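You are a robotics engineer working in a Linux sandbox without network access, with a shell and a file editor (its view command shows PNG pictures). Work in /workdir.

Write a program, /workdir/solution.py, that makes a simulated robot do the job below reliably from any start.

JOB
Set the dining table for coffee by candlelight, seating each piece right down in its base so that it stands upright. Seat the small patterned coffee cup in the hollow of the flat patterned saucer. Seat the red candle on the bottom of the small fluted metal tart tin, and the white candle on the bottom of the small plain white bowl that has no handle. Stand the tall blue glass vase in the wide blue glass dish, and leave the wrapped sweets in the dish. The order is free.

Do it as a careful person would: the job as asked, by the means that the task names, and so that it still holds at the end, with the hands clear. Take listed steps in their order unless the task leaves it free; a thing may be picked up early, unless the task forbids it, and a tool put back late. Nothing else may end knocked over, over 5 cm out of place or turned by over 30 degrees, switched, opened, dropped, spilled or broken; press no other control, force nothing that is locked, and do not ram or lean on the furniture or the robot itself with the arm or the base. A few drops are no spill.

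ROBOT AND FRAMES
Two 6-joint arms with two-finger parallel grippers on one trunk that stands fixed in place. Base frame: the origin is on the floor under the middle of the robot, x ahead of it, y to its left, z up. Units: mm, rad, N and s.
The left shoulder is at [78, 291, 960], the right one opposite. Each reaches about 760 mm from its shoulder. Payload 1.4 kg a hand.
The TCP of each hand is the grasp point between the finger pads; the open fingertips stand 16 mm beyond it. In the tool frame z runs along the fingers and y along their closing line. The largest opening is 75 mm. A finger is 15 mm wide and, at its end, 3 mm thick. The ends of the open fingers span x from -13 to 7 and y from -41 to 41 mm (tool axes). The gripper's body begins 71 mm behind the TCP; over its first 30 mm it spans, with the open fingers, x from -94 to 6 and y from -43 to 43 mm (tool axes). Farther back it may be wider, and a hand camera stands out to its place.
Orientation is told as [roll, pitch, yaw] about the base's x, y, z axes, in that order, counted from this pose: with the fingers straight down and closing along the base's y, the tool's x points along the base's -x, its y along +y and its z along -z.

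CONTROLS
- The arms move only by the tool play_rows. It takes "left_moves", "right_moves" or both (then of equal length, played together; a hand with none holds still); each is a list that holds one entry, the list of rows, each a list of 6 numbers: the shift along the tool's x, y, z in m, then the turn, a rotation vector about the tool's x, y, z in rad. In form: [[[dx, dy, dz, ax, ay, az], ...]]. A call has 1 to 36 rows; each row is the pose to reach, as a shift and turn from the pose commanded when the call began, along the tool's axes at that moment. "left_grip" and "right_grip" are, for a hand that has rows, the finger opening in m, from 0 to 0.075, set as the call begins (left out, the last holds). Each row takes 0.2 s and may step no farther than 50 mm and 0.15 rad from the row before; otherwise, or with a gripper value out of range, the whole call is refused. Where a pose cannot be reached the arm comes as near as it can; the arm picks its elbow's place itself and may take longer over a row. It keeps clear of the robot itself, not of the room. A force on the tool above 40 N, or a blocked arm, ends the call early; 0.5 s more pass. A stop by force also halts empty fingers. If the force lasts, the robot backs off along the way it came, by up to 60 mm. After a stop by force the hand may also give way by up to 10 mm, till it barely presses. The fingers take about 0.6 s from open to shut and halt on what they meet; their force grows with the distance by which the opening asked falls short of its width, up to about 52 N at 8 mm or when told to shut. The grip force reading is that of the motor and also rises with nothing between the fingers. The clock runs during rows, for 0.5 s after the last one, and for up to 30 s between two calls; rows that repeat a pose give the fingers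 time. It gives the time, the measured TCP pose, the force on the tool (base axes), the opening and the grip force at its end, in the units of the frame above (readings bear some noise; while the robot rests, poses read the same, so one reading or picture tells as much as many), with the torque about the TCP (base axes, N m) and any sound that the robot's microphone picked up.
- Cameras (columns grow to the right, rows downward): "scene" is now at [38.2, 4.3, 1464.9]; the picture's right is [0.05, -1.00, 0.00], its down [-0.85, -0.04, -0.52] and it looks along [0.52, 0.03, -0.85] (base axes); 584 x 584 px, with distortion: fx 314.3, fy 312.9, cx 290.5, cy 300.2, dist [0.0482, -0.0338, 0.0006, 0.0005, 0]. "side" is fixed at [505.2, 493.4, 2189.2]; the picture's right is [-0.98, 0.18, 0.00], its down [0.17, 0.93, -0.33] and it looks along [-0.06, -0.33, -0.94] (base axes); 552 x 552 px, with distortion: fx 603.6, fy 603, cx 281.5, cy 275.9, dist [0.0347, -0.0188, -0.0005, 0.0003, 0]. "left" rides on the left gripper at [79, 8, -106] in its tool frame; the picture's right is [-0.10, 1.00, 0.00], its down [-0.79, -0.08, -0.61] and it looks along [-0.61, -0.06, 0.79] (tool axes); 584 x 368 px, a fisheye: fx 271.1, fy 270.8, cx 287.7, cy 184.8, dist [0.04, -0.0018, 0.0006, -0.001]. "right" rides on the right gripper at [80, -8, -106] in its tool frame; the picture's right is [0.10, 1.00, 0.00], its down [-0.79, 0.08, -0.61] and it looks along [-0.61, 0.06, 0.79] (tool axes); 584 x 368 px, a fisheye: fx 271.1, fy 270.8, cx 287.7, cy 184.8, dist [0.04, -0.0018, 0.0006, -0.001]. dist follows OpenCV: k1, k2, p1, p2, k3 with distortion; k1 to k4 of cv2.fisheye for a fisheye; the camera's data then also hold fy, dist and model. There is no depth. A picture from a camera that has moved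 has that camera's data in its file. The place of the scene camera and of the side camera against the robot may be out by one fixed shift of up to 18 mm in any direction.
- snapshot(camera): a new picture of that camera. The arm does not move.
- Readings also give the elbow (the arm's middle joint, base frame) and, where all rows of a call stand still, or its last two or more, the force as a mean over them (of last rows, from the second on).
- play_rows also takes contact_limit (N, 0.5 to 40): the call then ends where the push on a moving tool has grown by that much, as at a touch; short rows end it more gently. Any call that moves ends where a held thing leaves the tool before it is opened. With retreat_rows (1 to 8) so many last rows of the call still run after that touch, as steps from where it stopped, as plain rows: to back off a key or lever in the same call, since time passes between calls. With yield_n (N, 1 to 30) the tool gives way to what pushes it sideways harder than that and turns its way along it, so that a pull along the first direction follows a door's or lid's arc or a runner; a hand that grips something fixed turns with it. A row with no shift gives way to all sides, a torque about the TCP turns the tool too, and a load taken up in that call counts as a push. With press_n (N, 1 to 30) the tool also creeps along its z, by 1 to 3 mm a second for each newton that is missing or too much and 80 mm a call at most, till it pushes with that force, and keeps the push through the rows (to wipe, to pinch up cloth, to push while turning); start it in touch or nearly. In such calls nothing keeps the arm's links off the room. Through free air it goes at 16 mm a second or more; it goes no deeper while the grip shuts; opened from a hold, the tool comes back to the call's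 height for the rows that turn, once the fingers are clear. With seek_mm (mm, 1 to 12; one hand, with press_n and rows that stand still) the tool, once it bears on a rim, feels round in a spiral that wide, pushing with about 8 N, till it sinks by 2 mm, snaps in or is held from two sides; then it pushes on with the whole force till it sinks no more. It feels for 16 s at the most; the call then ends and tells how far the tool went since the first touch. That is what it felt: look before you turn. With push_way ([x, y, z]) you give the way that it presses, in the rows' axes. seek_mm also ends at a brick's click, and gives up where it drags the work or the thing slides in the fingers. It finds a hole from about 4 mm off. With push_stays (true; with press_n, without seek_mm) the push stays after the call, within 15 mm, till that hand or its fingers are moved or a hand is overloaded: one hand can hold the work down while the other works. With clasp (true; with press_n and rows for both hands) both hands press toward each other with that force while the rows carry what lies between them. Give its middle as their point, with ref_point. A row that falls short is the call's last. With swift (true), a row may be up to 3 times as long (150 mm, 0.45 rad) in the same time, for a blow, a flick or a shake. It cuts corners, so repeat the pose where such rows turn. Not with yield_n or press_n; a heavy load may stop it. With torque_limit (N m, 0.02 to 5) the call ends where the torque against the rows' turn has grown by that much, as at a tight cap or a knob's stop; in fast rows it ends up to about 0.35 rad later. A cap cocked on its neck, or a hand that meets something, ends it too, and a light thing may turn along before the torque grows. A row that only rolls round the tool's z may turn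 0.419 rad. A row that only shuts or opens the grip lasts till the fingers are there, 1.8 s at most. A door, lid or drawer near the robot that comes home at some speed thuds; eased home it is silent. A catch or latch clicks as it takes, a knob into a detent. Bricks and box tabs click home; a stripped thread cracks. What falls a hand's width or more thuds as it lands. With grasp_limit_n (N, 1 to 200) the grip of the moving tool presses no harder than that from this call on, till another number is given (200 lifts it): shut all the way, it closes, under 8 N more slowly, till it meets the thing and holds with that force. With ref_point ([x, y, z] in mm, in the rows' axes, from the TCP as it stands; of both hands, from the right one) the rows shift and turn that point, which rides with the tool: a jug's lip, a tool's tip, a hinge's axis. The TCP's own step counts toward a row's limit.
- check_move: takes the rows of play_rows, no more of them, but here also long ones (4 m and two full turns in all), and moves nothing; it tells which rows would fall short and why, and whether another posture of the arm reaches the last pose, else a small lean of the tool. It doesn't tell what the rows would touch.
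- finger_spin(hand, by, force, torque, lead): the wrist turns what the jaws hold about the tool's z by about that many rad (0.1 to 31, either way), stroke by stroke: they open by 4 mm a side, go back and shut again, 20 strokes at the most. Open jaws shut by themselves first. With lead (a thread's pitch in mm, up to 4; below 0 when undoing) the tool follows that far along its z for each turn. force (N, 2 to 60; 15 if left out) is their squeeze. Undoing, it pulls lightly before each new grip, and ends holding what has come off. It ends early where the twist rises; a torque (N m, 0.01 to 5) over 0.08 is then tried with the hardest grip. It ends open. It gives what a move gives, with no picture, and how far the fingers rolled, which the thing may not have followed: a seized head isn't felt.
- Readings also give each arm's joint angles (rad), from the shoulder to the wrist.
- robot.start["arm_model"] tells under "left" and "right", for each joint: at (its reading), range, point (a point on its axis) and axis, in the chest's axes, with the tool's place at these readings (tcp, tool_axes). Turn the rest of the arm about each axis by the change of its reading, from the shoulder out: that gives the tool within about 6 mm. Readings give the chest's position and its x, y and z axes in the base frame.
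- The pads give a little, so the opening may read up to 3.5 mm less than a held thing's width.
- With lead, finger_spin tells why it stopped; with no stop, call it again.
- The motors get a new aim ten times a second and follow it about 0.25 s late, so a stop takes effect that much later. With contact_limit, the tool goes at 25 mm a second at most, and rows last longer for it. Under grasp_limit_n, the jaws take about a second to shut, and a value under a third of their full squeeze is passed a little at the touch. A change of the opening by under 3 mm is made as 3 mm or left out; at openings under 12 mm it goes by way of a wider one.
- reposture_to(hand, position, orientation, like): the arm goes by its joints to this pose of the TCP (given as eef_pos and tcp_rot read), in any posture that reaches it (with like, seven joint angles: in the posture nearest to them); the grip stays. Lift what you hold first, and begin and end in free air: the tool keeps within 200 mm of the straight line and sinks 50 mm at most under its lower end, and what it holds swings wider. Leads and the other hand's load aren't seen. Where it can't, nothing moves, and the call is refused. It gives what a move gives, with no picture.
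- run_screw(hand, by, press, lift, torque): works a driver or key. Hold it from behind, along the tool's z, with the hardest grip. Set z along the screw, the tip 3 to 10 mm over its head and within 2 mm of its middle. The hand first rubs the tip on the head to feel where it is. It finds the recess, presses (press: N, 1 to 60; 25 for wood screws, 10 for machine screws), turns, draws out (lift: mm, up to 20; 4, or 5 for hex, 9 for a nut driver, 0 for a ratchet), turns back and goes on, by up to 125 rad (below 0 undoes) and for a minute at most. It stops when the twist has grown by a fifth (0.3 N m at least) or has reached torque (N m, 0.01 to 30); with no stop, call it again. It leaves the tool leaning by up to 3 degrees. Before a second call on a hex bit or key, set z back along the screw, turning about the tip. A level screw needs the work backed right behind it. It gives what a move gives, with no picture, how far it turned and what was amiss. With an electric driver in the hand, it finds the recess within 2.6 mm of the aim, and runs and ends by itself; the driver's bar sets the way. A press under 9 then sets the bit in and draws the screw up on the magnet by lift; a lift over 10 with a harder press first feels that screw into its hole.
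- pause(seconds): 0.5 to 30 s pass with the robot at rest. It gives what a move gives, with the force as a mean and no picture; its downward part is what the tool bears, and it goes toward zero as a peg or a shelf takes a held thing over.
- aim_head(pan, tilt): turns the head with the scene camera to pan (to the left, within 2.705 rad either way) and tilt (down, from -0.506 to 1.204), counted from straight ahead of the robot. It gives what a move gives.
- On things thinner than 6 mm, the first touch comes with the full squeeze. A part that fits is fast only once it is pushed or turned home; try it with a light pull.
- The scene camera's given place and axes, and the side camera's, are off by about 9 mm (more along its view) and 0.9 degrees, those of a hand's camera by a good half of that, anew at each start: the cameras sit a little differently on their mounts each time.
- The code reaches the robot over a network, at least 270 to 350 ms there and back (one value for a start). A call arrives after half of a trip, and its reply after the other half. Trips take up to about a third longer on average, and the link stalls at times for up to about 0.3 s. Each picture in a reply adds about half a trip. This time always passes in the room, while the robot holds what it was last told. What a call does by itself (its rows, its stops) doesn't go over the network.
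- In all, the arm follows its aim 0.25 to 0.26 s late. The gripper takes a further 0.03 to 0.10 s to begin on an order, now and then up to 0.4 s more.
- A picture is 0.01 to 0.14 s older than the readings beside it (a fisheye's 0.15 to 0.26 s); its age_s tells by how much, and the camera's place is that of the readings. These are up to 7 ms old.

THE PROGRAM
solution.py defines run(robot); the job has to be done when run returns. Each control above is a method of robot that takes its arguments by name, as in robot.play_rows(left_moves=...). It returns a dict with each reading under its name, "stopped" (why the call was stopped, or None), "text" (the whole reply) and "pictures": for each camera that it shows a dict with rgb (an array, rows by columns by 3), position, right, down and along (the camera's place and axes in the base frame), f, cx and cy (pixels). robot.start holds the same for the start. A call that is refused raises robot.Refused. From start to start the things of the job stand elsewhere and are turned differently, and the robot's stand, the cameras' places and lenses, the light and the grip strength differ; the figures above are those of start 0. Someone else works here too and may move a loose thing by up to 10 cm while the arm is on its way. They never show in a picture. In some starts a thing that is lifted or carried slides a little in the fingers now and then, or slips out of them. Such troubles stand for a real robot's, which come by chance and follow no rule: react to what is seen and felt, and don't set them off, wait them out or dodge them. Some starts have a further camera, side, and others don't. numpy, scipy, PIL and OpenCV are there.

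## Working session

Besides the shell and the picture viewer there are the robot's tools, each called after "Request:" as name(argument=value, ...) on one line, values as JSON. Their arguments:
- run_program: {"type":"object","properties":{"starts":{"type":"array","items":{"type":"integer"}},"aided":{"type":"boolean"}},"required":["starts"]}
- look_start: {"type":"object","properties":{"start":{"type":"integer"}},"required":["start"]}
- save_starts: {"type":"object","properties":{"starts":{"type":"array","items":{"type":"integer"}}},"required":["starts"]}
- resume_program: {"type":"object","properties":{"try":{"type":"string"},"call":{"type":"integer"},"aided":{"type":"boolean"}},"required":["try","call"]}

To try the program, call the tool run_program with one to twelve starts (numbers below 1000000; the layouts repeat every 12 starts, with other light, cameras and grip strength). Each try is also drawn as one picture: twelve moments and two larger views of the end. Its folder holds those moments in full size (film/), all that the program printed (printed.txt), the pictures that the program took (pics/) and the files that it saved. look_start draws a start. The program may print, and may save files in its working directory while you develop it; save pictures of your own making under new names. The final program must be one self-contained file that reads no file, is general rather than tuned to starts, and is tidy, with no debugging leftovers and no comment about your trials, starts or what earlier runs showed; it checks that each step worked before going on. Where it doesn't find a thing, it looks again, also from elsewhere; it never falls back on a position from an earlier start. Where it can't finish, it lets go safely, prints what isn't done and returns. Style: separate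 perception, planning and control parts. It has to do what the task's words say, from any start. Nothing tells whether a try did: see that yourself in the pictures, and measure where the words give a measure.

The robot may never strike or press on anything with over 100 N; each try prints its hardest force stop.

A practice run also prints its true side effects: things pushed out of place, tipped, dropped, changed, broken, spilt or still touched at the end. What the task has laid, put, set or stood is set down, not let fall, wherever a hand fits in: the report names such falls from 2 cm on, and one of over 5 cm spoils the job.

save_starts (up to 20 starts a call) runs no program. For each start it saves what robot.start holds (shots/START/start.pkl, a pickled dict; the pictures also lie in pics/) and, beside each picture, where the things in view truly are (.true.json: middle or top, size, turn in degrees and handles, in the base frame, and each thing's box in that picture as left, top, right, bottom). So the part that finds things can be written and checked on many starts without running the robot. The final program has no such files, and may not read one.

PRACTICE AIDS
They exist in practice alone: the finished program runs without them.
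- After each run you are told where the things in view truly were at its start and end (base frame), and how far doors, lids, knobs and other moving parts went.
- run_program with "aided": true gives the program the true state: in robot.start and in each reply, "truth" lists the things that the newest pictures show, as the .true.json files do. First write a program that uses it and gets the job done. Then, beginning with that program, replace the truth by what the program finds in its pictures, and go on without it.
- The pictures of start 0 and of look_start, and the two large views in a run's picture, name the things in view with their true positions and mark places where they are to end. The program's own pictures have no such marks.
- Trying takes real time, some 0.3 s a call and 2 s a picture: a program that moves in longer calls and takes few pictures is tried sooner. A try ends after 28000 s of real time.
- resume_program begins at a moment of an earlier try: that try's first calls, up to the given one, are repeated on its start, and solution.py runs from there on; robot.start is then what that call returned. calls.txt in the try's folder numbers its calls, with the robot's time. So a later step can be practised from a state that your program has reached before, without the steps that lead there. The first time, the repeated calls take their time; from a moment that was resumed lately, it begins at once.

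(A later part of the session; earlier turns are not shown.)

```bash
cd /workdir; wc -l src/*; cat src/a_head.py src/b_vision.py
```

```text
   282 src/a_head.py
   512 src/b_vision.py
   192 src/c_survey.py
   280 src/d_lookout.py
   297 src/e_plan.py
   192 src/f_control.py
   272 src/g_job.py
    38 src/z_dev.py
  2065 total
"""Set the table for coffee: cup on saucer, candles in tin and bowl, vase in dish.

Perception   fits the outlines of the known things to the pictures, and from all these
             sightings works out both where the things are and how far the arms and the
             cameras lie from where they are read.
Planning     picks a hand, a slant of the tool and routes that are in reach and clear.
Control      plays joint paths as rows and makes up for the friction of the joints.
Job          carries each piece to its base, checks every step, and tries again if need be.

Lengths are in mm and angles in rad, in the base frame unless said otherwise.
"""
from copy import deepcopy
from dataclasses import dataclass, field
from functools import cached_property, lru_cache
from itertools import product

import cv2
import numpy as np
from scipy import ndimage
from scipy.optimize import linear_sum_assignment
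from scipy.spatial.transform import Rotation

TABLE = 816.0
UP = np.array([0.0, 0.0, 1.0])
FINGERS_DOWN = np.diag([-1.0, 1.0, -1.0])
SIDES = {"left": 1, "right": -1}
WIDE_OPEN = 75.0
STRETCHED = 0.3                 # the elbow's angle just short of straight
FINGER_EDGE = np.array([        # outline of a finger in tool axes, y counted from its pad
    [-46.5, 1.9, -31.8], [-17.6, 0.1, 1.0], [-4.7, 0, 15.6], [5.9, 0, 15.5], [6.7, 2.5, 15.2],
    [6.5, 7.4, -11.7], [6.8, 12.6, -24.8], [6.9, 22.3, -48.6], [10.3, 20.8, -56.1]])


class Trouble(Exception):
    """A step did not work out; the job takes stock and tries again."""


class Slip(Trouble):
    """A piece has left the fingers."""

    def __init__(self, name, place):
        super().__init__("it has slipped out of the fingers")
        self.name, self.place = name, place


# ======================================================================================
# Geometry
# ======================================================================================

def turn(vector):
    return Rotation.from_rotvec(vector).as_matrix()


def turn_of(matrix):
    return Rotation.from_matrix(matrix).as_rotvec()


def unit(v):
    return v / (np.linalg.norm(v, axis=-1, keepdims=True) + 1e-12)


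def skew(v):
    return np.array([[0, -v[2], v[1]], [v[2], 0, -v[0]], [-v[1], v[0], 0]])


def orthonormal(matrix):
    u, _, v = np.linalg.svd(np.array(matrix, float))
    return u @ v


def angle_between(a, b):
    return float(np.arctan2(np.linalg.norm(np.cross(a, b)), np.dot(a, b)))


def turn_onto(a, b):
    """The least rotation that takes the direction a to b."""
    return turn(unit(np.cross(a, b)) * angle_between(a, b))


def heading(angle):
    return np.stack([np.cos(angle), np.sin(angle), np.zeros_like(angle)], -1)


def azimuth(v):
    return float(np.arctan2(v[1], v[0]))


def gap(a, b):
    """Distance between two places as seen from above."""
    return float(np.hypot(a[0] - b[0], a[1] - b[1]))


def tool_frame(yaw, slant):
    """Tool axes with a level closing line; the fingers slant from straight down toward yaw."""
    return turn([0, 0, yaw]) @ turn([0, -slant, 0]) @ FINGERS_DOWN


def damped_step(rates, error):
    return np.linalg.solve(rates @ np.swapaxes(rates, -1, -2) + 5 * np.eye(6), rates @ error[..., None])[..., 0]


class Chain:
    """Kinematics of one arm; the methods take any number of postures at once."""

    def __init__(self, model, chest, chest_axes):
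        self.joints = [i for i, axis in enumerate(model["axis"]) if np.any(axis)]
        axes = orthonormal(chest_axes)
        self.rest = np.array(model["at"])[self.joints]
        self.limits = np.array(model["range"])[self.joints]
        self.limits[2, 0] = STRETCHED
        self.points = np.array(model["point"])[self.joints] @ axes + chest
        self.axes = unit(np.array(model["axis"])[self.joints] @ axes)
        self.tcp = np.array(model["tcp"]) @ axes + chest
        self.frame = orthonormal((np.array(model["tool_axes"]) @ axes).T)
        self.pivot = self.points[0]
        self._cross = [skew(axis) for axis in self.axes]

    def forward(self, q):
        """TCP, tool axes, and a point and the direction of each joint's axis."""
        q = np.asarray(q, float)
        frame = np.broadcast_to(np.eye(3), q.shape[:-1] + (3, 3))
        shift = np.zeros(q.shape[:-1] + (3,))
        points, axes = [], []
        for i, cross in enumerate(self._cross):
            point = frame @ self.points[i] + shift
            points.append(point)
            axes.append(frame @ self.axes[i])
            angle = (q[..., i] - self.rest[i])[..., None, None]
            frame = frame @ (np.eye(3) + np.sin(angle) * cross + (1 - np.cos(angle)) * cross @ cross)
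            shift = point - frame @ self.points[i]
        return frame @ self.tcp + shift, frame @ self.frame, np.stack(points, -2), np.stack(axes, -2)

    def inverse(self, tcp, frame, seed=None):
        """Joint angles for tool poses, elbow up, and whether each pose was met."""
        tcp, frame = np.asarray(tcp, float), np.asarray(frame, float)
        if seed is None:
            way = tcp - self.pivot
            q = np.broadcast_to([0, 0.7, 1.3, 0.6, np.pi / 2, 0], tcp.shape[:-1] + (6,)).copy()
            q[..., 0] = np.arctan2(way[..., 1], way[..., 0]) * self.axes[0, 2]
        else:
            q = np.broadcast_to(seed, tcp.shape[:-1] + (6,)).copy()
        lever = 200.0
        for _ in range(30):
            at, now, points, axes = self.forward(q)
            twist = turn_of((frame @ np.swapaxes(now, -1, -2)).reshape(-1, 3, 3)).reshape(at.shape)
            error = np.concatenate([tcp - at, lever * twist], -1)
            miss = np.linalg.norm(error, axis=-1)
            if np.all(miss < 0.02):
                break
            rates = np.concatenate([np.cross(axes, at[..., None, :] - points), lever * axes], -1)
            step = damped_step(rates, error)
            at_stop = ((q <= self.limits[:, 0]) & (step < 0)) | ((q >= self.limits[:, 1]) & (step > 0))
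            step = damped_step(rates * ~at_stop[..., None], error)
            step *= np.minimum(1, 0.4 / (np.abs(step).max(-1, keepdims=True) + 1e-9))
            q = np.clip(q + step, self.limits[:, 0], self.limits[:, 1])
        return q, miss < 0.3


# ======================================================================================
# The things of the job
# ======================================================================================

@dataclass(frozen=True)
class Shape:
    """A round thing, given as (height, radius) pairs from its foot."""
    profile: tuple              # the outside
    lip: tuple                  # the edge that shows where the rim is seen against the thing itself
    line: tuple = None          # a thin dark ring painted on top
    seat: float = None          # of a base: the height of its inner bottom

    @property
    def height(self):
        return self.profile[-1][0]

    @property
    def middle(self):
        return self.height / 2

    @property
    def radius(self):
        return max(r for _, r in self.profile)


CANDLE = Shape(((0, 19.6), (44.2, 19.8)), lip=(44.8, 18.9))
SHAPES = {
    "red candle": CANDLE,
    "white candle": CANDLE,
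    "cup": Shape(((0, 17.8), (6, 21.8), (14, 25.6), (30, 27.1), (54.3, 27.6)), lip=(54.6, 26.6)),
    "vase": Shape(((0, 34.4), (18, 54.4), (45, 62.6), (70, 59.9), (100, 43.3), (128, 22), (160, 20.2),
                   (195, 23.3), (215, 31.2), (229, 39.3)), lip=(229, 39.5)),
    "tin": Shape(((0, 24), (26, 39)), lip=(26.5, 39.2), seat=4),
    "bowl": Shape(((0, 19.1), (9.2, 30.1), (19.6, 37.5), (35.7, 43.3)), lip=(35.6, 43.2), seat=9),
    "saucer": Shape(((0, 27.5), (13.8, 51.7)), lip=(14, 51.8), line=(14.4, 48.7), seat=6),
    "dish": Shape(((0, 79), (56.5, 177.4)), lip=(57.6, 176.5), seat=6),
}
BASE_OF = {"vase": "dish", "red candle": "tin", "white candle": "bowl", "cup": "saucer"}
CUP_HANDLE = ((43, 29), (41, 38), (39, 47), (31, 45), (23, 43), (21, 35), (19, 28))     # (height, radius)


@dataclass
class Pose:
    """Where a thing's foot is and which way its axis points."""
    foot: np.ndarray
    axis: np.ndarray = field(default_factory=UP.copy)

    @property
    def frame(self):
        return turn_onto(UP, self.axis)

    @property
    def lean(self):
        return angle_between(self.axis, UP)

    @property
    def fallen(self):
        return self.lean > 0.45

    def at(self, height):
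        return self.foot + height * self.axis

    def carried(self, origin, frame):
        return Pose(origin + frame @ self.foot, frame @ self.axis)

    def within(self, origin, frame):
        return Pose((self.foot - origin) @ frame, self.axis @ frame)

    def moved(self, step, height):
        """The pose after a shift of the point at that height (step[:3]) and a turn about it (step[3:])."""
        axis = turn(step[3:6]) @ self.axis
        return Pose(self.at(height) + step[:3] - height * axis, axis)

    def step_from(self, other, height):
        return np.r_[self.at(height) - other.at(height), np.cross(other.axis, self.axis)]


def seat_in(base, pose):
    return Pose(pose.at(SHAPES[base].seat))


def tipped(name, middle, lean, toward):
    """The pose of a piece with its middle there that leans by so much toward that direction."""
    axis = np.cos(lean) * UP + np.sin(lean) * heading(toward)
    return Pose(middle - SHAPES[name].middle * axis, axis)


def lying(name, place, toward):
    return tipped(name, np.r_[place[:2], TABLE + SHAPES[name].radius], np.pi / 2, toward)


def turned_twice(frame):
    """The 6 x 6 matrix that takes a shift and a turn from this frame's axes to the outer ones."""
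    return np.kron(np.eye(2), frame)


@lru_cache
def hand_spheres(side, opening):
    """Centres and radii of balls that fill the hand, in tool axes."""
    balls = []
    corners = np.vstack([FINGER_EDGE[:-1], [[6, 0, -56], [6, 0, 15]]]) + [0, opening / 2 + 1, 0]
    for start, end in zip(corners, corners[1:]):
        for point in np.linspace(start, end, 1 + int(np.linalg.norm(end - start) / 8), endpoint=False):
            balls += [[point[0], sign * point[1], point[2], 1.5] for sign in (1, -1)]
    reach = max(opening / 2 + 13, 31)
    for x in (-4, -31, -58, -84):
        balls += [[x, y, -70, 17] for y in np.linspace(-reach, reach, 4)]
        balls += [[x, y, -95, 19] for y in (-27, 0, 27)]
    balls += [[x, 0, -133 + 0.1 * x, 14] for x in (5, 22, 39, 56)]
    for across, down, along in product((-6, 6), repeat=3):
        balls.append([88 - 0.79 * down - 0.61 * along, 8 * SIDES[side] + across, -116 - 0.61 * down + 0.79 * along, 11])
    balls = np.array(balls, float)
    return balls[:, :3], balls[:, 3]


def arm_spheres(side, opening, tcp, frame, joints):
    """Centres and radii of balls that fill the hand and the links, for any number of postures."""
    centres, radii = hand_spheres(side, round(opening))
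    centres, radii = [centres @ np.swapaxes(frame, -1, -2) + tcp[..., None, :]], [radii]
    for first, count, radius in ((1, 7, 55), (2, 7, 52), (3, 2, 48), (4, 3, 44)):
        share = np.linspace(0, 1, count)[:, None]
        centres.append(joints[..., first, None, :] * (1 - share) + joints[..., first + 1, None, :] * share)
        radii.append(np.full(count, radius))
    return np.concatenate(centres, -2), np.concatenate(radii)


# ======================================================================================
# Perception: outlines in one picture
# ======================================================================================

DIRECTIONS = 12                 # edge directions told apart in a search


class Picture:
    """An image with its lens, the best known pose of its camera, and what hides parts of it."""

    def __init__(self, data):
        self._data = data
        self.image = cv2.GaussianBlur(data["rgb"].astype(np.float32), (0, 0), 0.7)
        self.size = np.array(self.image.shape[1::-1])
        self.eye = np.array(data["position"], float)
        self.frame = orthonormal(np.array([data["right"], data["down"], data["along"]]).T)
        self.focal = np.array([data["f"], data.get("fy", data["f"])])
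        self.centre = np.array([data["cx"], data["cy"]])
        self.dist = np.array(data.get("dist", np.zeros(5)), float)
        self.fisheye = data.get("model") == "fisheye"
        self.blocked = np.zeros(self.image.shape[:2], np.uint8)
        if self.fisheye:
            rows, columns = np.indices(self.blocked.shape)
            self.blocked[np.hypot(columns - self.centre[0], rows - self.centre[1]) > 1.05 * self.focal[0]] = 1

    def project(self, points):
        x, y, z = np.moveaxis((points - self.eye) @ self.frame, -1, 0)
        k = self.dist
        if self.fisheye:
            r = np.hypot(x, y) + 1e-9
            t = np.arctan2(r, z)
            t2 = np.minimum(t * t, 4)
            scale = t * (1 + t2 * (k[0] + t2 * (k[1] + t2 * (k[2] + t2 * k[3])))) / r
            return np.stack([x * scale, y * scale], -1) * self.focal + self.centre
        z = np.maximum(z, 1.0)
        x, y = x / z, y / z
        r2 = np.minimum(x * x + y * y, 2.2)
        scale = 1 + r2 * (k[0] + r2 * (k[1] + r2 * k[4]))
        return np.stack([x * scale + 2 * k[2] * x * y + k[3] * (r2 + 2 * x * x),
                         y * scale + 2 * k[3] * x * y + k[2] * (r2 + 2 * y * y)], -1) * self.focal + self.centre

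    def project_with_rates(self, points):
        pixels = self.project(points + np.vstack([np.zeros(3), 0.01 * np.eye(3)])[:, None])
        return pixels[0], np.moveaxis(pixels[1:] - pixels[0], 0, -1) / 0.01

    def ray(self, pixel):
        lens = np.array([[self.focal[0], 0, self.centre[0]], [0, self.focal[1], self.centre[1]], [0, 0, 1]])
        undistort = cv2.fisheye.undistortPoints if self.fisheye else cv2.undistortPoints
        x, y = undistort(np.array(pixel, float).reshape(1, 1, 2), lens, self.dist)[0, 0]
        return self.frame @ unit(np.array([x, y, 1]))

    def mm_per_pixel(self, point):
        return np.linalg.norm(point - self.eye) / self.focal[0]

    def sample(self, pixels):
        grid = np.atleast_2d(pixels[..., 0]).astype(np.float32), np.atleast_2d(pixels[..., 1]).astype(np.float32)
        colours = cv2.remap(self.image, *grid, cv2.INTER_LINEAR, borderMode=cv2.BORDER_REPLICATE)
        return colours.reshape(pixels.shape[:-1] + (3,))

    def shows(self, pixels):
        inside = np.all((pixels > 4) & (pixels < self.size - 5), -1)
        index = np.clip(np.round(pixels), 0, self.size - 1).astype(int)
        return inside & (self.blocked[index[..., 1], index[..., 0]] == 0)

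    def block(self, points, margin):
        """Leave out the part of the image that the hull of these points covers."""
        pixels = np.round(np.clip(self.project(np.asarray(points, float)), -3000, 3000)).astype(np.int32)
        hull = cv2.convexHull(pixels)
< truncated lines 363-530 >
...ak = np.zeros(response.shape, bool)
    peak[:, 1:-1] = (response[:, 1:-1] >= response[:, 2:]) & (response[:, 1:-1] >= response[:, :-2])
    merit = peak * np.sqrt(response) * np.exp(-0.5 * (offsets / (0.8 * reach)) ** 2)
    rows, i = np.arange(len(response)), np.clip(merit.argmax(1), 1, len(offsets) - 2)
    before, top, after = response[rows, i - 1], response[rows, i], response[rows, i + 1]
    between = np.clip(0.5 * (before - after) / np.minimum(before - 2 * top + after, -1e-6), -0.5, 0.5)
    return offsets[i] + between * (offsets[1] - offsets[0]), top * peak[rows, i]


def nearest_edges(picture, outline, reach):
    """How far along its normal each outline point finds an edge, and how much that edge counts."""
    offsets = np.arange(-reach - 2, reach + 2.01, 0.5)
    colours = cross_sections(picture, outline.pixels, outline.normals, offsets)
    step = np.linalg.norm(colours[:, 5:-3] - colours[:, 3:-5], axis=2)
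    red = colours[..., 0]
    trough = np.maximum((red[:, 8:] + red[:, :-8]) / 2 - red[:, 4:-4], 0)
    shift, strength = best_peaks(np.where(outline.painted[:, None], trough, step), offsets[4:-4], reach)
    return shift, np.minimum(strength / (10 + 3 * picture.grain), 1) ** 2


@dataclass
class Fit:
    """A thing fitted to a picture: normal equations are for a shift of its middle and a turn about it."""
    pose: Pose
    score: float
    share: float
    normal: np.ndarray
    pull: np.ndarray


def score_of(fit):
    return fit.score if fit else 0.0


def fit_outline(picture, name, guess, others, spread, start=None, reaches=(5, 4, 3, 2.5, 2.5)):
    """Fit a thing's pose near a guess whose 6 x 6 covariance is spread; None if too little shows."""
    middle = SHAPES[name].middle
    pose, swell = start or guess, 0.0
    prior = np.zeros((7, 7))
    prior[:6, :6] = np.linalg.inv(spread)
    swell_prior = 1 / (0.3 + 0.2 * picture.mm_per_pixel(guess.foot)) ** 2
    for reach in reaches:
        outline = Outline(picture, name, pose, others)
        if len(outline) < 12:
            return None
        widening = (outline.rates * outline.radial).sum(1)
        shift, weight = nearest_edges(picture, outline, reach)
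        miss = shift - swell * widening
        agreement = weight / (1 + (miss / (reach / 2.5)) ** 2)
        trust = agreement * min(1.0, 40 / len(outline))
        rates = np.c_[outline.rates, np.cross(outline.points - pose.at(middle), outline.rates), widening]
        normal, pull = rates.T @ (rates * trust[:, None]), rates.T @ (trust * shift)
        normal[6, 6] += swell_prior
        step = np.linalg.solve(normal + prior, pull - prior @ np.r_[pose.step_from(guess, middle), 0])
        pose, swell = pose.moved(step, middle), step[6]
    coupling = normal[:6, 6] / normal[6, 6]
    normal, pull = normal[:6, :6] - np.outer(coupling, normal[6, :6]), pull[:6] - coupling * pull[6]
    outline = Outline(picture, name, pose, others)
    score = float(outline.match_map(picture, 1).max())
    return Fit(pose, score, outline.share, normal, pull - normal @ step[:6])


def spread_of(across, height, lean):
    return np.diag(np.square([across, across, height, lean, lean, lean]))


def shifted_pose(picture, name, pose, shift):
    """The pose at the same height whose middle shows shifted by so many pixels; None above the horizon."""
    middle = pose.at(SHAPES[name].middle)
    way = picture.ray(picture.project(middle) + shift)
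    distance = np.linalg.norm(middle - picture.eye)
    level = (middle[2] - picture.eye[2]) / way[2] if abs(way[2]) > 1e-6 else distance
    return Pose(pose.foot + picture.eye + way * np.clip(level, 0.9 * distance, 1.1 * distance) - middle, pose.axis)


def peak_shifts(scores, count):
    """The best few local maxima of a square map, as (score, shift from its middle)."""
    rows, columns = np.nonzero(scores == ndimage.maximum_filter(scores, 5))
    order = np.argsort(-scores[rows, columns])[:count]
    return [(scores[rows[i], columns[i]], np.array([columns[i], rows[i]]) - len(scores) // 2) for i in order]


def track(picture, name, guess, others, spread, reach):
    """Fit a thing that should show within reach pixels of where the guess puts it."""
    outline = Outline(picture, name, guess, others)
    if len(outline) < 12 or (outline.share < 0.25 and len(outline) < 40):
        return None
    scores = outline.match_map(picture, reach)
    off = np.arange(-reach, reach + 1) / reach
    leads = peak_shifts(scores * (1 - 0.1 * (off[:, None] ** 2 + off ** 2)), 1 + reach // 20)
    return max((fit_outline(picture, name, guess, others, spread, shifted_pose(picture, name, guess, shift))
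                for _, shift in leads), key=score_of)


def colour_shares(picture, name, pose, others):
    """The shares of each kind of colour within a thing's outline, and in a band around it."""
    hull = cv2.convexHull(np.round(Outline(picture, name, pose, {}).whole).astype(np.int32))
    inside = np.zeros(picture.blocked.shape, np.uint8)
    cv2.fillConvexPoly(inside, hull, 1)
    band = int(np.clip(8 / picture.mm_per_pixel(pose.foot), 3, 10))
    around = cv2.dilate(inside, np.ones((2 * band + 3,) * 2, np.uint8)) - cv2.dilate(inside, np.ones((3, 3), np.uint8))
    inside = cv2.erode(inside, np.ones((3, 3), np.uint8))
    free = (picture.blocked == 0).astype(np.uint8)
    for other, where in others.items():
        if SHAPES[other].seat is None and gap(where.foot, picture.eye) < gap(pose.foot, picture.eye) + 15:
            cover = np.round(Outline(picture, other, where, {}).whole).astype(np.int32)
            cv2.fillConvexPoly(free, cv2.convexHull(cover), 0)
    within, beside = (picture.image[(region & free) > 0] / picture.cloth for region in (inside, around))
    if len(within) < 10 or len(beside) < 10:
        return None
    light = np.clip(np.percentile(beside.min(1), 70), 0.6, 1.5)

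    def shares(colours):
        red, green, blue = (colours / light).T + 0.02
        top, low = np.max([red, green, blue], 0), np.min([red, green, blue], 0)
        kinds = {"blue": (blue > 1.25 * red) & (blue > 1.25 * green),
                 "red": (red > 1.6 * green) & (red > 1.5 * blue) & (red > 0.35),
                 "cream": (blue < 0.93 * red) & (blue > 0.7 * red) & (green > 0.88 * red) & (red > 0.75),
                 "dark": (top < 0.68) & (low > 0.7 * top),
                 "pale": (top >= 0.68) & (low > 0.8 * top),
                 "painted": ((blue > 1.05 * red) | (red > 1.09 * green) | (green > 1.06 * red)) & (top > 0.55)}
        return {kind: float(mask.mean()) for kind, mask in kinds.items()}

    return shares(within), shares(beside)


LOOKS = {
    "vase": lambda own, near: own["blue"] > 0.55 and near["blue"] < 0.8,
    "dish": lambda own, near: own["blue"] > 0.45 and near["blue"] < 0.3,
    "red candle": lambda own, near: own["red"] > 0.55 and near["red"] < 0.3,
    "white candle": lambda own, near: own["cream"] > 0.5 and own["painted"] < 0.1,
    "cup": lambda own, near: own["blue"] < 0.1 and own["red"] < 0.1 and 0.03 < own["painted"] < 0.45,
    "tin": lambda own, near: own["dark"] > 0.4 and own["painted"] < 0.04 and near["dark"] < 0.55,
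    "saucer": lambda own, near: own["pale"] > 0.75 and 0.02 < own["painted"] < 0.4,
    "bowl": lambda own, near: own["pale"] > 0.5 and own["painted"] < 0.25 and own["cream"] < 0.6,
}


def looks_like(picture, name, pose, others):
    shares = colour_shares(picture, name, pose, others)
    return shares is not None and LOOKS[name](*shares)


def overlaps(name, pose, others):
    """Whether a thing at this pose would stand in another, its own piece or base aside."""
    for other, where in others.items():
        if BASE_OF.get(name) != other and BASE_OF.get(other) != name and max(pose.foot[2], where.foot[2]) < TABLE + 15:
            if gap(pose.foot, where.foot) < 0.75 * (SHAPES[name].radius + SHAPES[other].radius):
                return True
    return False


def search(picture, name, template, others, middle, extent, spread):
    """Fits of a thing that lies like the template within extent of middle; the best come first."""
    height = SHAPES[name].middle
    tile = 0.16 * np.linalg.norm(np.r_[middle[:2], TABLE] - picture.eye)
    leads = []
    for dx in np.arange(-np.ceil(extent[0] / tile), np.ceil(extent[0] / tile) + 1) * tile:
        for dy in np.arange(-np.ceil(extent[1] / tile), np.ceil(extent[1] / tile) + 1) * tile:
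            pose = Pose(np.array([middle[0] + dx, middle[1] + dy, template.foot[2]]), template.axis)
            if gap(pose.foot, picture.eye) < 40 + SHAPES[name].radius and picture.eye[2] < TABLE + 300:
                continue
            outline = Outline(picture, name, pose, {})
            if outline.share < 0.3 or len(outline) < 12:
                continue
            reach = int(np.clip(0.6 * tile / picture.mm_per_pixel(pose.at(height)), 8, 45))
            for score, shift in peak_shifts(outline.match_map(picture, reach) * outline.share ** 0.5, 3):
                leads.append((score, shifted_pose(picture, name, pose, shift)))
    tried, fits = [], []
    for _, pose in sorted(leads, key=lambda lead: -lead[0])[:150]:
        outside = np.any(np.abs(pose.foot[:2] - middle[:2]) > np.add(extent, 30))
        if outside or any(gap(pose.foot, foot) < 10 for foot in tried) or overlaps(name, pose, others):
            continue
        tried.append(pose.foot)
        if len(tried) < 60 and looks_like(picture, name, pose, others):
            fit = fit_outline(picture, name, pose, others, spread)
            if fit and fit.share > 0.45 and looks_like(picture, name, fit.pose, others):
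                fits.append(fit)
            if len(fits) == 4:
                break
    return sorted(fits, key=lambda fit: -fit.score)


def search_dropped(picture, name, others, middle, extent):
    """The best fit, if there is any, of a piece that may have come to rest in any attitude."""
    loosely, turns = spread_of(8, 6, 0.15), np.arange(24) * np.pi / 12

    def best_of(fits):
        for fit in sorted(filter(None, fits), key=score_of, reverse=True):
            if Outline(picture, name, fit.pose, {}).share > 0.8 and looks_like(picture, name, fit.pose, others):
                return [fit]
        return []

    templates = [Pose(TABLE * UP)] + [lying(name, middle, toward) for toward in turns[::3]]
    fits = best_of(fit for pose in templates for fit in search(picture, name, pose, others, middle, extent, loosely))
    for centre in [middle] + [fit.pose.at(SHAPES[name].middle) for fit in fits]:
        reach = int(15 / picture.mm_per_pixel(centre)) + 2
        fits += [track(picture, name, tipped(name, centre, lean, toward), others, loosely, reach)
                 for lean in (0.4, 0.8, 1.2, np.pi / 2) for toward in turns]
    return best_of(fits)


def wick_evidence(picture, name, pose, others):
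    """How much the picture speaks for a candle's wick being at the top of this pose rather than at its foot."""
    def dark_line(heights):
        points = np.array([pose.at(height) for height in heights])
        pixels, rates = picture.project_with_rates(points)
        if not (picture.shows(pixels) & unhidden(picture, points, {**others, name: pose})).all():
            return 0.0
        across = rates @ unit(np.cross(pose.axis, points[0] - picture.eye))
        line = pixels[:, None] + across[:, None] * np.arange(-6, 6.1, 0.5)[:, None]
        grey = picture.sample(line).max(2).mean(0) + 10
        return min((1 - grey[5:-5] / np.minimum(grey[:-10], grey[10:])).max(), 0.4) - 0.15

    beyond = np.array([3, 4.5, 6])
    return dark_line(CANDLE.height + beyond) - dark_line(-beyond)


def handle_evidence(picture, pose, angles):
    """For each direction, how much the picture speaks for the cup's golden handle lying that way."""
    heights, radii = np.array(CUP_HANDLE).T
    local = heading(angles)[:, None] * radii[:, None] + UP * heights[:, None]
    points = (local @ pose.frame.T + pose.foot).reshape(-1, 3)
    pixels = picture.project(points)
    seen = picture.shows(pixels) & unhidden(picture, points, {"cup": pose})
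    red, green, blue = (picture.sample(pixels) / picture.cloth).T + 0.02
    golden = np.clip(((red + green) / 2 - blue) / red / 0.3, 0, 1) * (green > 0.6 * red) * (green < 1.05 * red)
    return (seen * (golden - 0.3)).reshape(len(angles), -1).mean(1)


def finger_points(opening):
    """Points along both fingers' outlines, their tangents, and which finger each is on (tool axes)."""
    points, tangents, signs = [], [], []
    for sign in (1, -1):
        corners = (FINGER_EDGE + [0, opening / 2, 0]) * [1, sign, 1]
        for start, end in zip(corners, corners[1:]):
            count = max(3, int(np.linalg.norm(end - start) / 3))
            points += [start + (end - start) * (i + 0.5) / count for i in range(count)]
            tangents += [end - start] * count
            signs += [sign] * count
    return np.array(points), np.array(tangents), np.array(signs)


def fit_fingers(picture, opening):
    """Correct the pose of a hand camera, given in tool axes, by the dark fingers; tells how well they fit."""
    points, tangents, signs = finger_points(opening)
    eye, frame = picture.eye.copy(), picture.frame.copy()
    prior = np.diag(1 / np.square([6, 6, 6, 0.005, 0.005, 0.005]))
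    for reach in (22, 18, 14, 10, 7, 5, 4, 3, 2.5, 2.5):
        pixels, rates = picture.project_with_rates(points)
        along = unit(np.einsum("nij,nj->ni", rates, tangents))
        inward = np.c_[-along[:, 1], along[:, 0]] * signs[:, None]
        offsets = np.arange(-reach - 2, reach + 2.01, 0.5)
        grey = cross_sections(picture, pixels, inward, offsets).max(2)
        darkening = np.maximum(grey[:, 3:-5] - grey[:, 5:-3], 0) * np.clip((135 - grey[:, 8:]) / 30, 0, 1)
        shift, strength = best_peaks(darkening, offsets[4:-4], reach)
        weight = np.minimum(strength / 25, 1) ** 2 / (1 + (shift / (reach / 3)) ** 2)
        across = np.einsum("ni,nij->nj", inward, rates)
        rows = -np.c_[across, np.cross(points - picture.eye, across)]
        off = np.r_[picture.eye - eye, turn_of(picture.frame @ frame.T)]
        step = np.linalg.solve(rows.T @ (rows * weight[:, None]) + prior, rows.T @ (weight * shift) - prior @ off)
        picture.eye, picture.frame = picture.eye + step[:3], turn(step[3:]) @ picture.frame
    near_tip = points[:, 2] > -15
    return min(weight[near_tip & (signs == sign)].mean() for sign in (1, -1))


def block_gripper(picture, tcp, frame, opening):
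    """Mark what the hand itself covers in the picture of its own camera."""
    for sign in (1, -1):
        finger = (np.vstack([FINGER_EDGE, [[-80, 3, -60], [6, 25, -66], [6, 0, -60]]]) + [0, opening / 2, 0])
        finger = finger * [1, sign, 1]
        picture.block(finger[1:6] @ frame.T + tcp, 3)
        picture.block(finger[[0, 1, 5, 6, 7, 8, 9, 10, 11]] @ frame.T + tcp, 4)
    body = [[x, y, z] for x, z in ((9, -55), (9, -80), (-20, -135), (-90, -55)) for y in np.linspace(-45, 45, 5)]
    picture.block(np.array(body) @ frame.T + tcp, 4)
```

```bash
cd /workdir; sed -n 78,252p src/b_vision.py
```

```text
            size = (radius + 8) / self.mm_per_pixel(centre) / (1 if self.fisheye else way @ self.frame[:, 2]) ** 1.5
            cv2.circle(self.blocked, tuple(int(v) for v in np.round(pixel)), int(size) + 2, 1, -1)

    def clearest_for(self, name):
        """The view to fit a thing in. From near by the vase is full of reflections, so only its blue counts."""
        if name != "vase" or not self.fisheye:
            return self
        view = self._blue_only
        view.eye, view.frame, view.blocked = self.eye, self.frame, self.blocked
        return view

    @cached_property
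    def _blue_only(self):
        red, green, blue = np.moveaxis(self.image, -1, 0)
        tint = np.clip(9 * (blue - np.maximum(red, green)) / (blue + 25) - 0.5, 0, 1)
        return Picture({**self._data, "rgb": np.dstack([200 * ndimage.grey_closing(tint, 11)] * 3)})

    @cached_property
    def cloth(self):
        """Colour of the tablecloth."""
        x, y = np.meshgrid(np.arange(400, 1100, 15.0), np.arange(-650, 650, 15.0))
        pixels = self.project(np.stack([x, y, np.full_like(x, TABLE)], -1).reshape(-1, 3))
        colours = self.sample(pixels)[self.shows(pixels)]
        colours = colours[(colours.min(1) > 0.7 * colours.max(1)) & (colours.min(1) > 70) & (colours.max(1) < 250)]
        return np.median(colours, 0) if len(colours) > 20 else np.full(3, 180.0)

    @cached_property
    def _gradients(self):
        gx, gy = cv2.Sobel(self.image, -1, 1, 0) / 8, cv2.Sobel(self.image, -1, 0, 1) / 8
        return (gx * gx).sum(2), (gx * gy).sum(2), (gy * gy).sum(2)

    @cached_property
    def grain(self):
        """Size of the gradients that the image noise makes."""
        xx, _, yy = self._gradients
        return float(np.sqrt(np.percentile((xx + yy)[(self.blocked == 0) & (self.image.max(2) < 245)], 30)))

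    @cached_property
    def edges(self):
        """For each direction, how surely each pixel lies on a crisp edge with that normal (0 to 1)."""
        xx, xy, yy = self._gradients
        maps = []
        for angle in np.arange(DIRECTIONS) * np.pi / DIRECTIONS:
            c, s = np.cos(angle), np.sin(angle)
            power = np.maximum(xx * c * c + 2 * xy * c * s + yy * s * s, 0).astype(np.float32)
            slope = np.sqrt(power)
            before, after = (cv2.warpAffine(slope, np.array([[1, 0, d * c], [0, 1, d * s]]), slope.shape[::-1])
                             for d in (-2.3, 2.3))
            crisp = np.maximum(slope - 1.5 * np.minimum(before, after), 0)
            strength = crisp ** 2 / (crisp ** 2 + (1.8 + self.grain) ** 2)
            maps.append(cv2.GaussianBlur(strength * (power / (xx + yy + 1e-6)) ** 4, (0, 0), 0.9))
        return np.array(maps) * (self.blocked == 0)


def hidden_by(shape, points, eye, margin):
    """Which points the shape hides from the eye, all in the shape's own frame."""
    z, r = np.array(shape.profile).T
    ways = eye - points
    lengths = np.linalg.norm(ways, axis=1, keepdims=True)
    ways = ways / lengths
    span = np.hypot(r.max(), z[-1] / 2) + abs(margin)
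    nearest = ((UP * z[-1] / 2 - points) * ways).sum(1, keepdims=True)
    probes = points[:, None] + ways[:, None] * np.clip(nearest + np.linspace(-span, span, 40), 0, lengths)[..., None]

    def inside(p):
        return ((p[..., 2] > -margin) & (p[..., 2] < z[-1] + margin)
                & (np.hypot(p[..., 0], p[..., 1]) < np.interp(p[..., 2], z, r) + margin))

    hidden = inside(probes).any(1)
    if shape.seat is not None and margin > 0:
        exits = points + ways * ((z[-1] - points[:, 2]) / np.maximum(ways[:, 2], 1e-3))[:, None]
        hidden &= ~(inside(points) & (np.hypot(exits[:, 0], exits[:, 1]) < r[-1] - 2 * margin))
    return hidden


def contour(shape, eye, step):
    """Points, tangents and a painted-line flag along the edges that show from the eye (own frame)."""
    z, r = np.array(shape.profile).T
    facing = azimuth(eye)
    slopes = np.diff(r) / np.diff(z)
    grazing = np.arccos(np.clip((r[:-1] + slopes * (eye[2] - z[:-1])) / max(np.hypot(*eye[:2]), 1e-6), -1, 1))
    bounds = np.r_[np.pi * (eye[2] < 0), grazing, np.pi * (eye[2] > z[-1])]

    def arc(height, radius, start, end, painted=0):
        count = int(round(abs(end - start) * radius / step))
        off = start + (end - start) * (np.arange(count) + 0.5) / max(count, 1)
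        angles = facing + np.r_[off, -off]
        return np.c_[radius * heading(angles) + height * UP, heading(angles + np.pi / 2), np.full(2 * count, painted)]

    def flank(i, angle):
        start, end = r[i] * heading(angle) + z[i] * UP, r[i + 1] * heading(angle) + z[i + 1] * UP
        count = max(1, int(round(np.linalg.norm(end - start) / step)))
        share = (np.arange(count)[:, None] + 0.5) / count
        return np.c_[start + share * (end - start), np.tile(unit(end - start), (count, 1)), np.zeros(count)]

    convex = np.r_[True, np.diff(slopes) < 0, True]
    parts = [arc(z[i], r[i], bounds[i], bounds[i + 1]) for i in np.flatnonzero(convex)]
    parts += [flank(i, facing + sign * a) for i, a in enumerate(grazing) if 0 < a < np.pi for sign in (1, -1)]
    rows = np.vstack(parts)
    rows = rows[~hidden_by(shape, rows[:, :3], eye, -0.6)]
    if eye[2] < 0:
        rows = np.vstack([rows, arc(0, r[0], 0, grazing[0])])
    if eye[2] > z[-1]:
        rows = np.vstack([rows, arc(*shape.lip, 0, grazing[-1])])
        if shape.line:
            rows = np.vstack([rows, arc(*shape.line, 0, np.pi, 1)])
    return rows[:, :3], rows[:, 3:6], rows[:, 6] > 0


def unhidden(picture, points, others):
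    seen = np.ones(len(points), bool)
    for name, pose in others.items():
        frame = pose.frame
        seen &= ~hidden_by(SHAPES[name], (points - pose.foot) @ frame, (picture.eye - pose.foot) @ frame, 2.0)
    return seen


class Outline:
    """The edge points of a thing at a pose that are in view, and how they move with it."""

    def __init__(self, picture, name, pose, others):
        shape, frame = SHAPES[name], pose.frame
        step = max(2.5 * picture.mm_per_pixel(pose.at(shape.middle)), shape.radius / 25)
        local, tangents, painted = contour(shape, (picture.eye - pose.foot) @ frame, step)
        points = local @ frame.T + pose.foot
        pixels, rates = picture.project_with_rates(points)
        seen = picture.shows(pixels)
        seen[seen] = unhidden(picture, points[seen], others)
        along = unit(np.einsum("nij,nj->ni", rates, tangents @ frame.T))
        self.whole = pixels
        self.share = seen.mean() if len(seen) else 0.0
        self.points, self.pixels, self.painted = points[seen], pixels[seen], painted[seen]
        self.normals = np.c_[-along[:, 1], along[:, 0]][seen]
        self.rates = np.einsum("ni,nij->nj", self.normals, rates[seen])
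        self.radial = (unit(local * [1, 1, 0]) @ frame.T)[seen]

    def __len__(self):
        return len(self.points)

    def match_map(self, picture, reach):
        """The mean edge evidence along the outline for each shift of up to reach pixels."""
        bins = np.round(np.arctan2(self.normals[:, 1], self.normals[:, 0]) / np.pi * DIRECTIONS).astype(int)
        total = np.zeros((2 * reach + 1, 2 * reach + 1), np.float32)
        for k, (x, y) in zip(bins % DIRECTIONS, np.round(self.pixels).astype(int)):
            left, top = max(x - reach, 0), max(y - reach, 0)
            patch = picture.edges[k, top:y + reach + 1, left:x + reach + 1]
            left, top = left - x + reach, top - y + reach
            total[top:top + patch.shape[0], left:left + patch.shape[1]] += patch
        return total / max(len(self), 1)


def cross_sections(picture, pixels, normals, offsets):
    """Colours across edge points, at the given offsets along their normals."""
    along = np.c_[normals[:, 1], -normals[:, 0]]
    line = pixels[:, None] + normals[:, None] * offsets[:, None]
    return sum(picture.sample(line + k * along[:, None]) for k in (-1, 0, 1)) / 3


def best_peaks(response, offsets, reach):
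    """For each row the offset and the height of its strongest peak, near ones preferred."""
    peak = np.zeros(response.shape, bool)
    peak[:, 1:-1] = (response[:, 1:-1] >= response[:, 2:]) & (response[:, 1:-1] >= response[:, :-2])
    merit = peak * np.sqrt(response) * np.exp(-0.5 * (offsets / (0.8 * reach)) ** 2)
    rows, i = np.arange(len(response)), np.clip(merit.argmax(1), 1, len(offsets) - 2)
    before, top, after = response[rows, i - 1], response[rows, i], response[rows, i + 1]
    between = np.clip(0.5 * (before - after) / np.minimum(before - 2 * top + after, -1e-6), -0.5, 0.5)
    return offsets[i] + between * (offsets[1] - offsets[0]), top * peak[rows, i]


def nearest_edges(picture, outline, reach):
    """How far along its normal each outline point finds an edge, and how much that edge counts."""
    offsets = np.arange(-reach - 2, reach + 2.01, 0.5)
    colours = cross_sections(picture, outline.pixels, outline.normals, offsets)
    step = np.linalg.norm(colours[:, 5:-3] - colours[:, 3:-5], axis=2)
    red = colours[..., 0]
```

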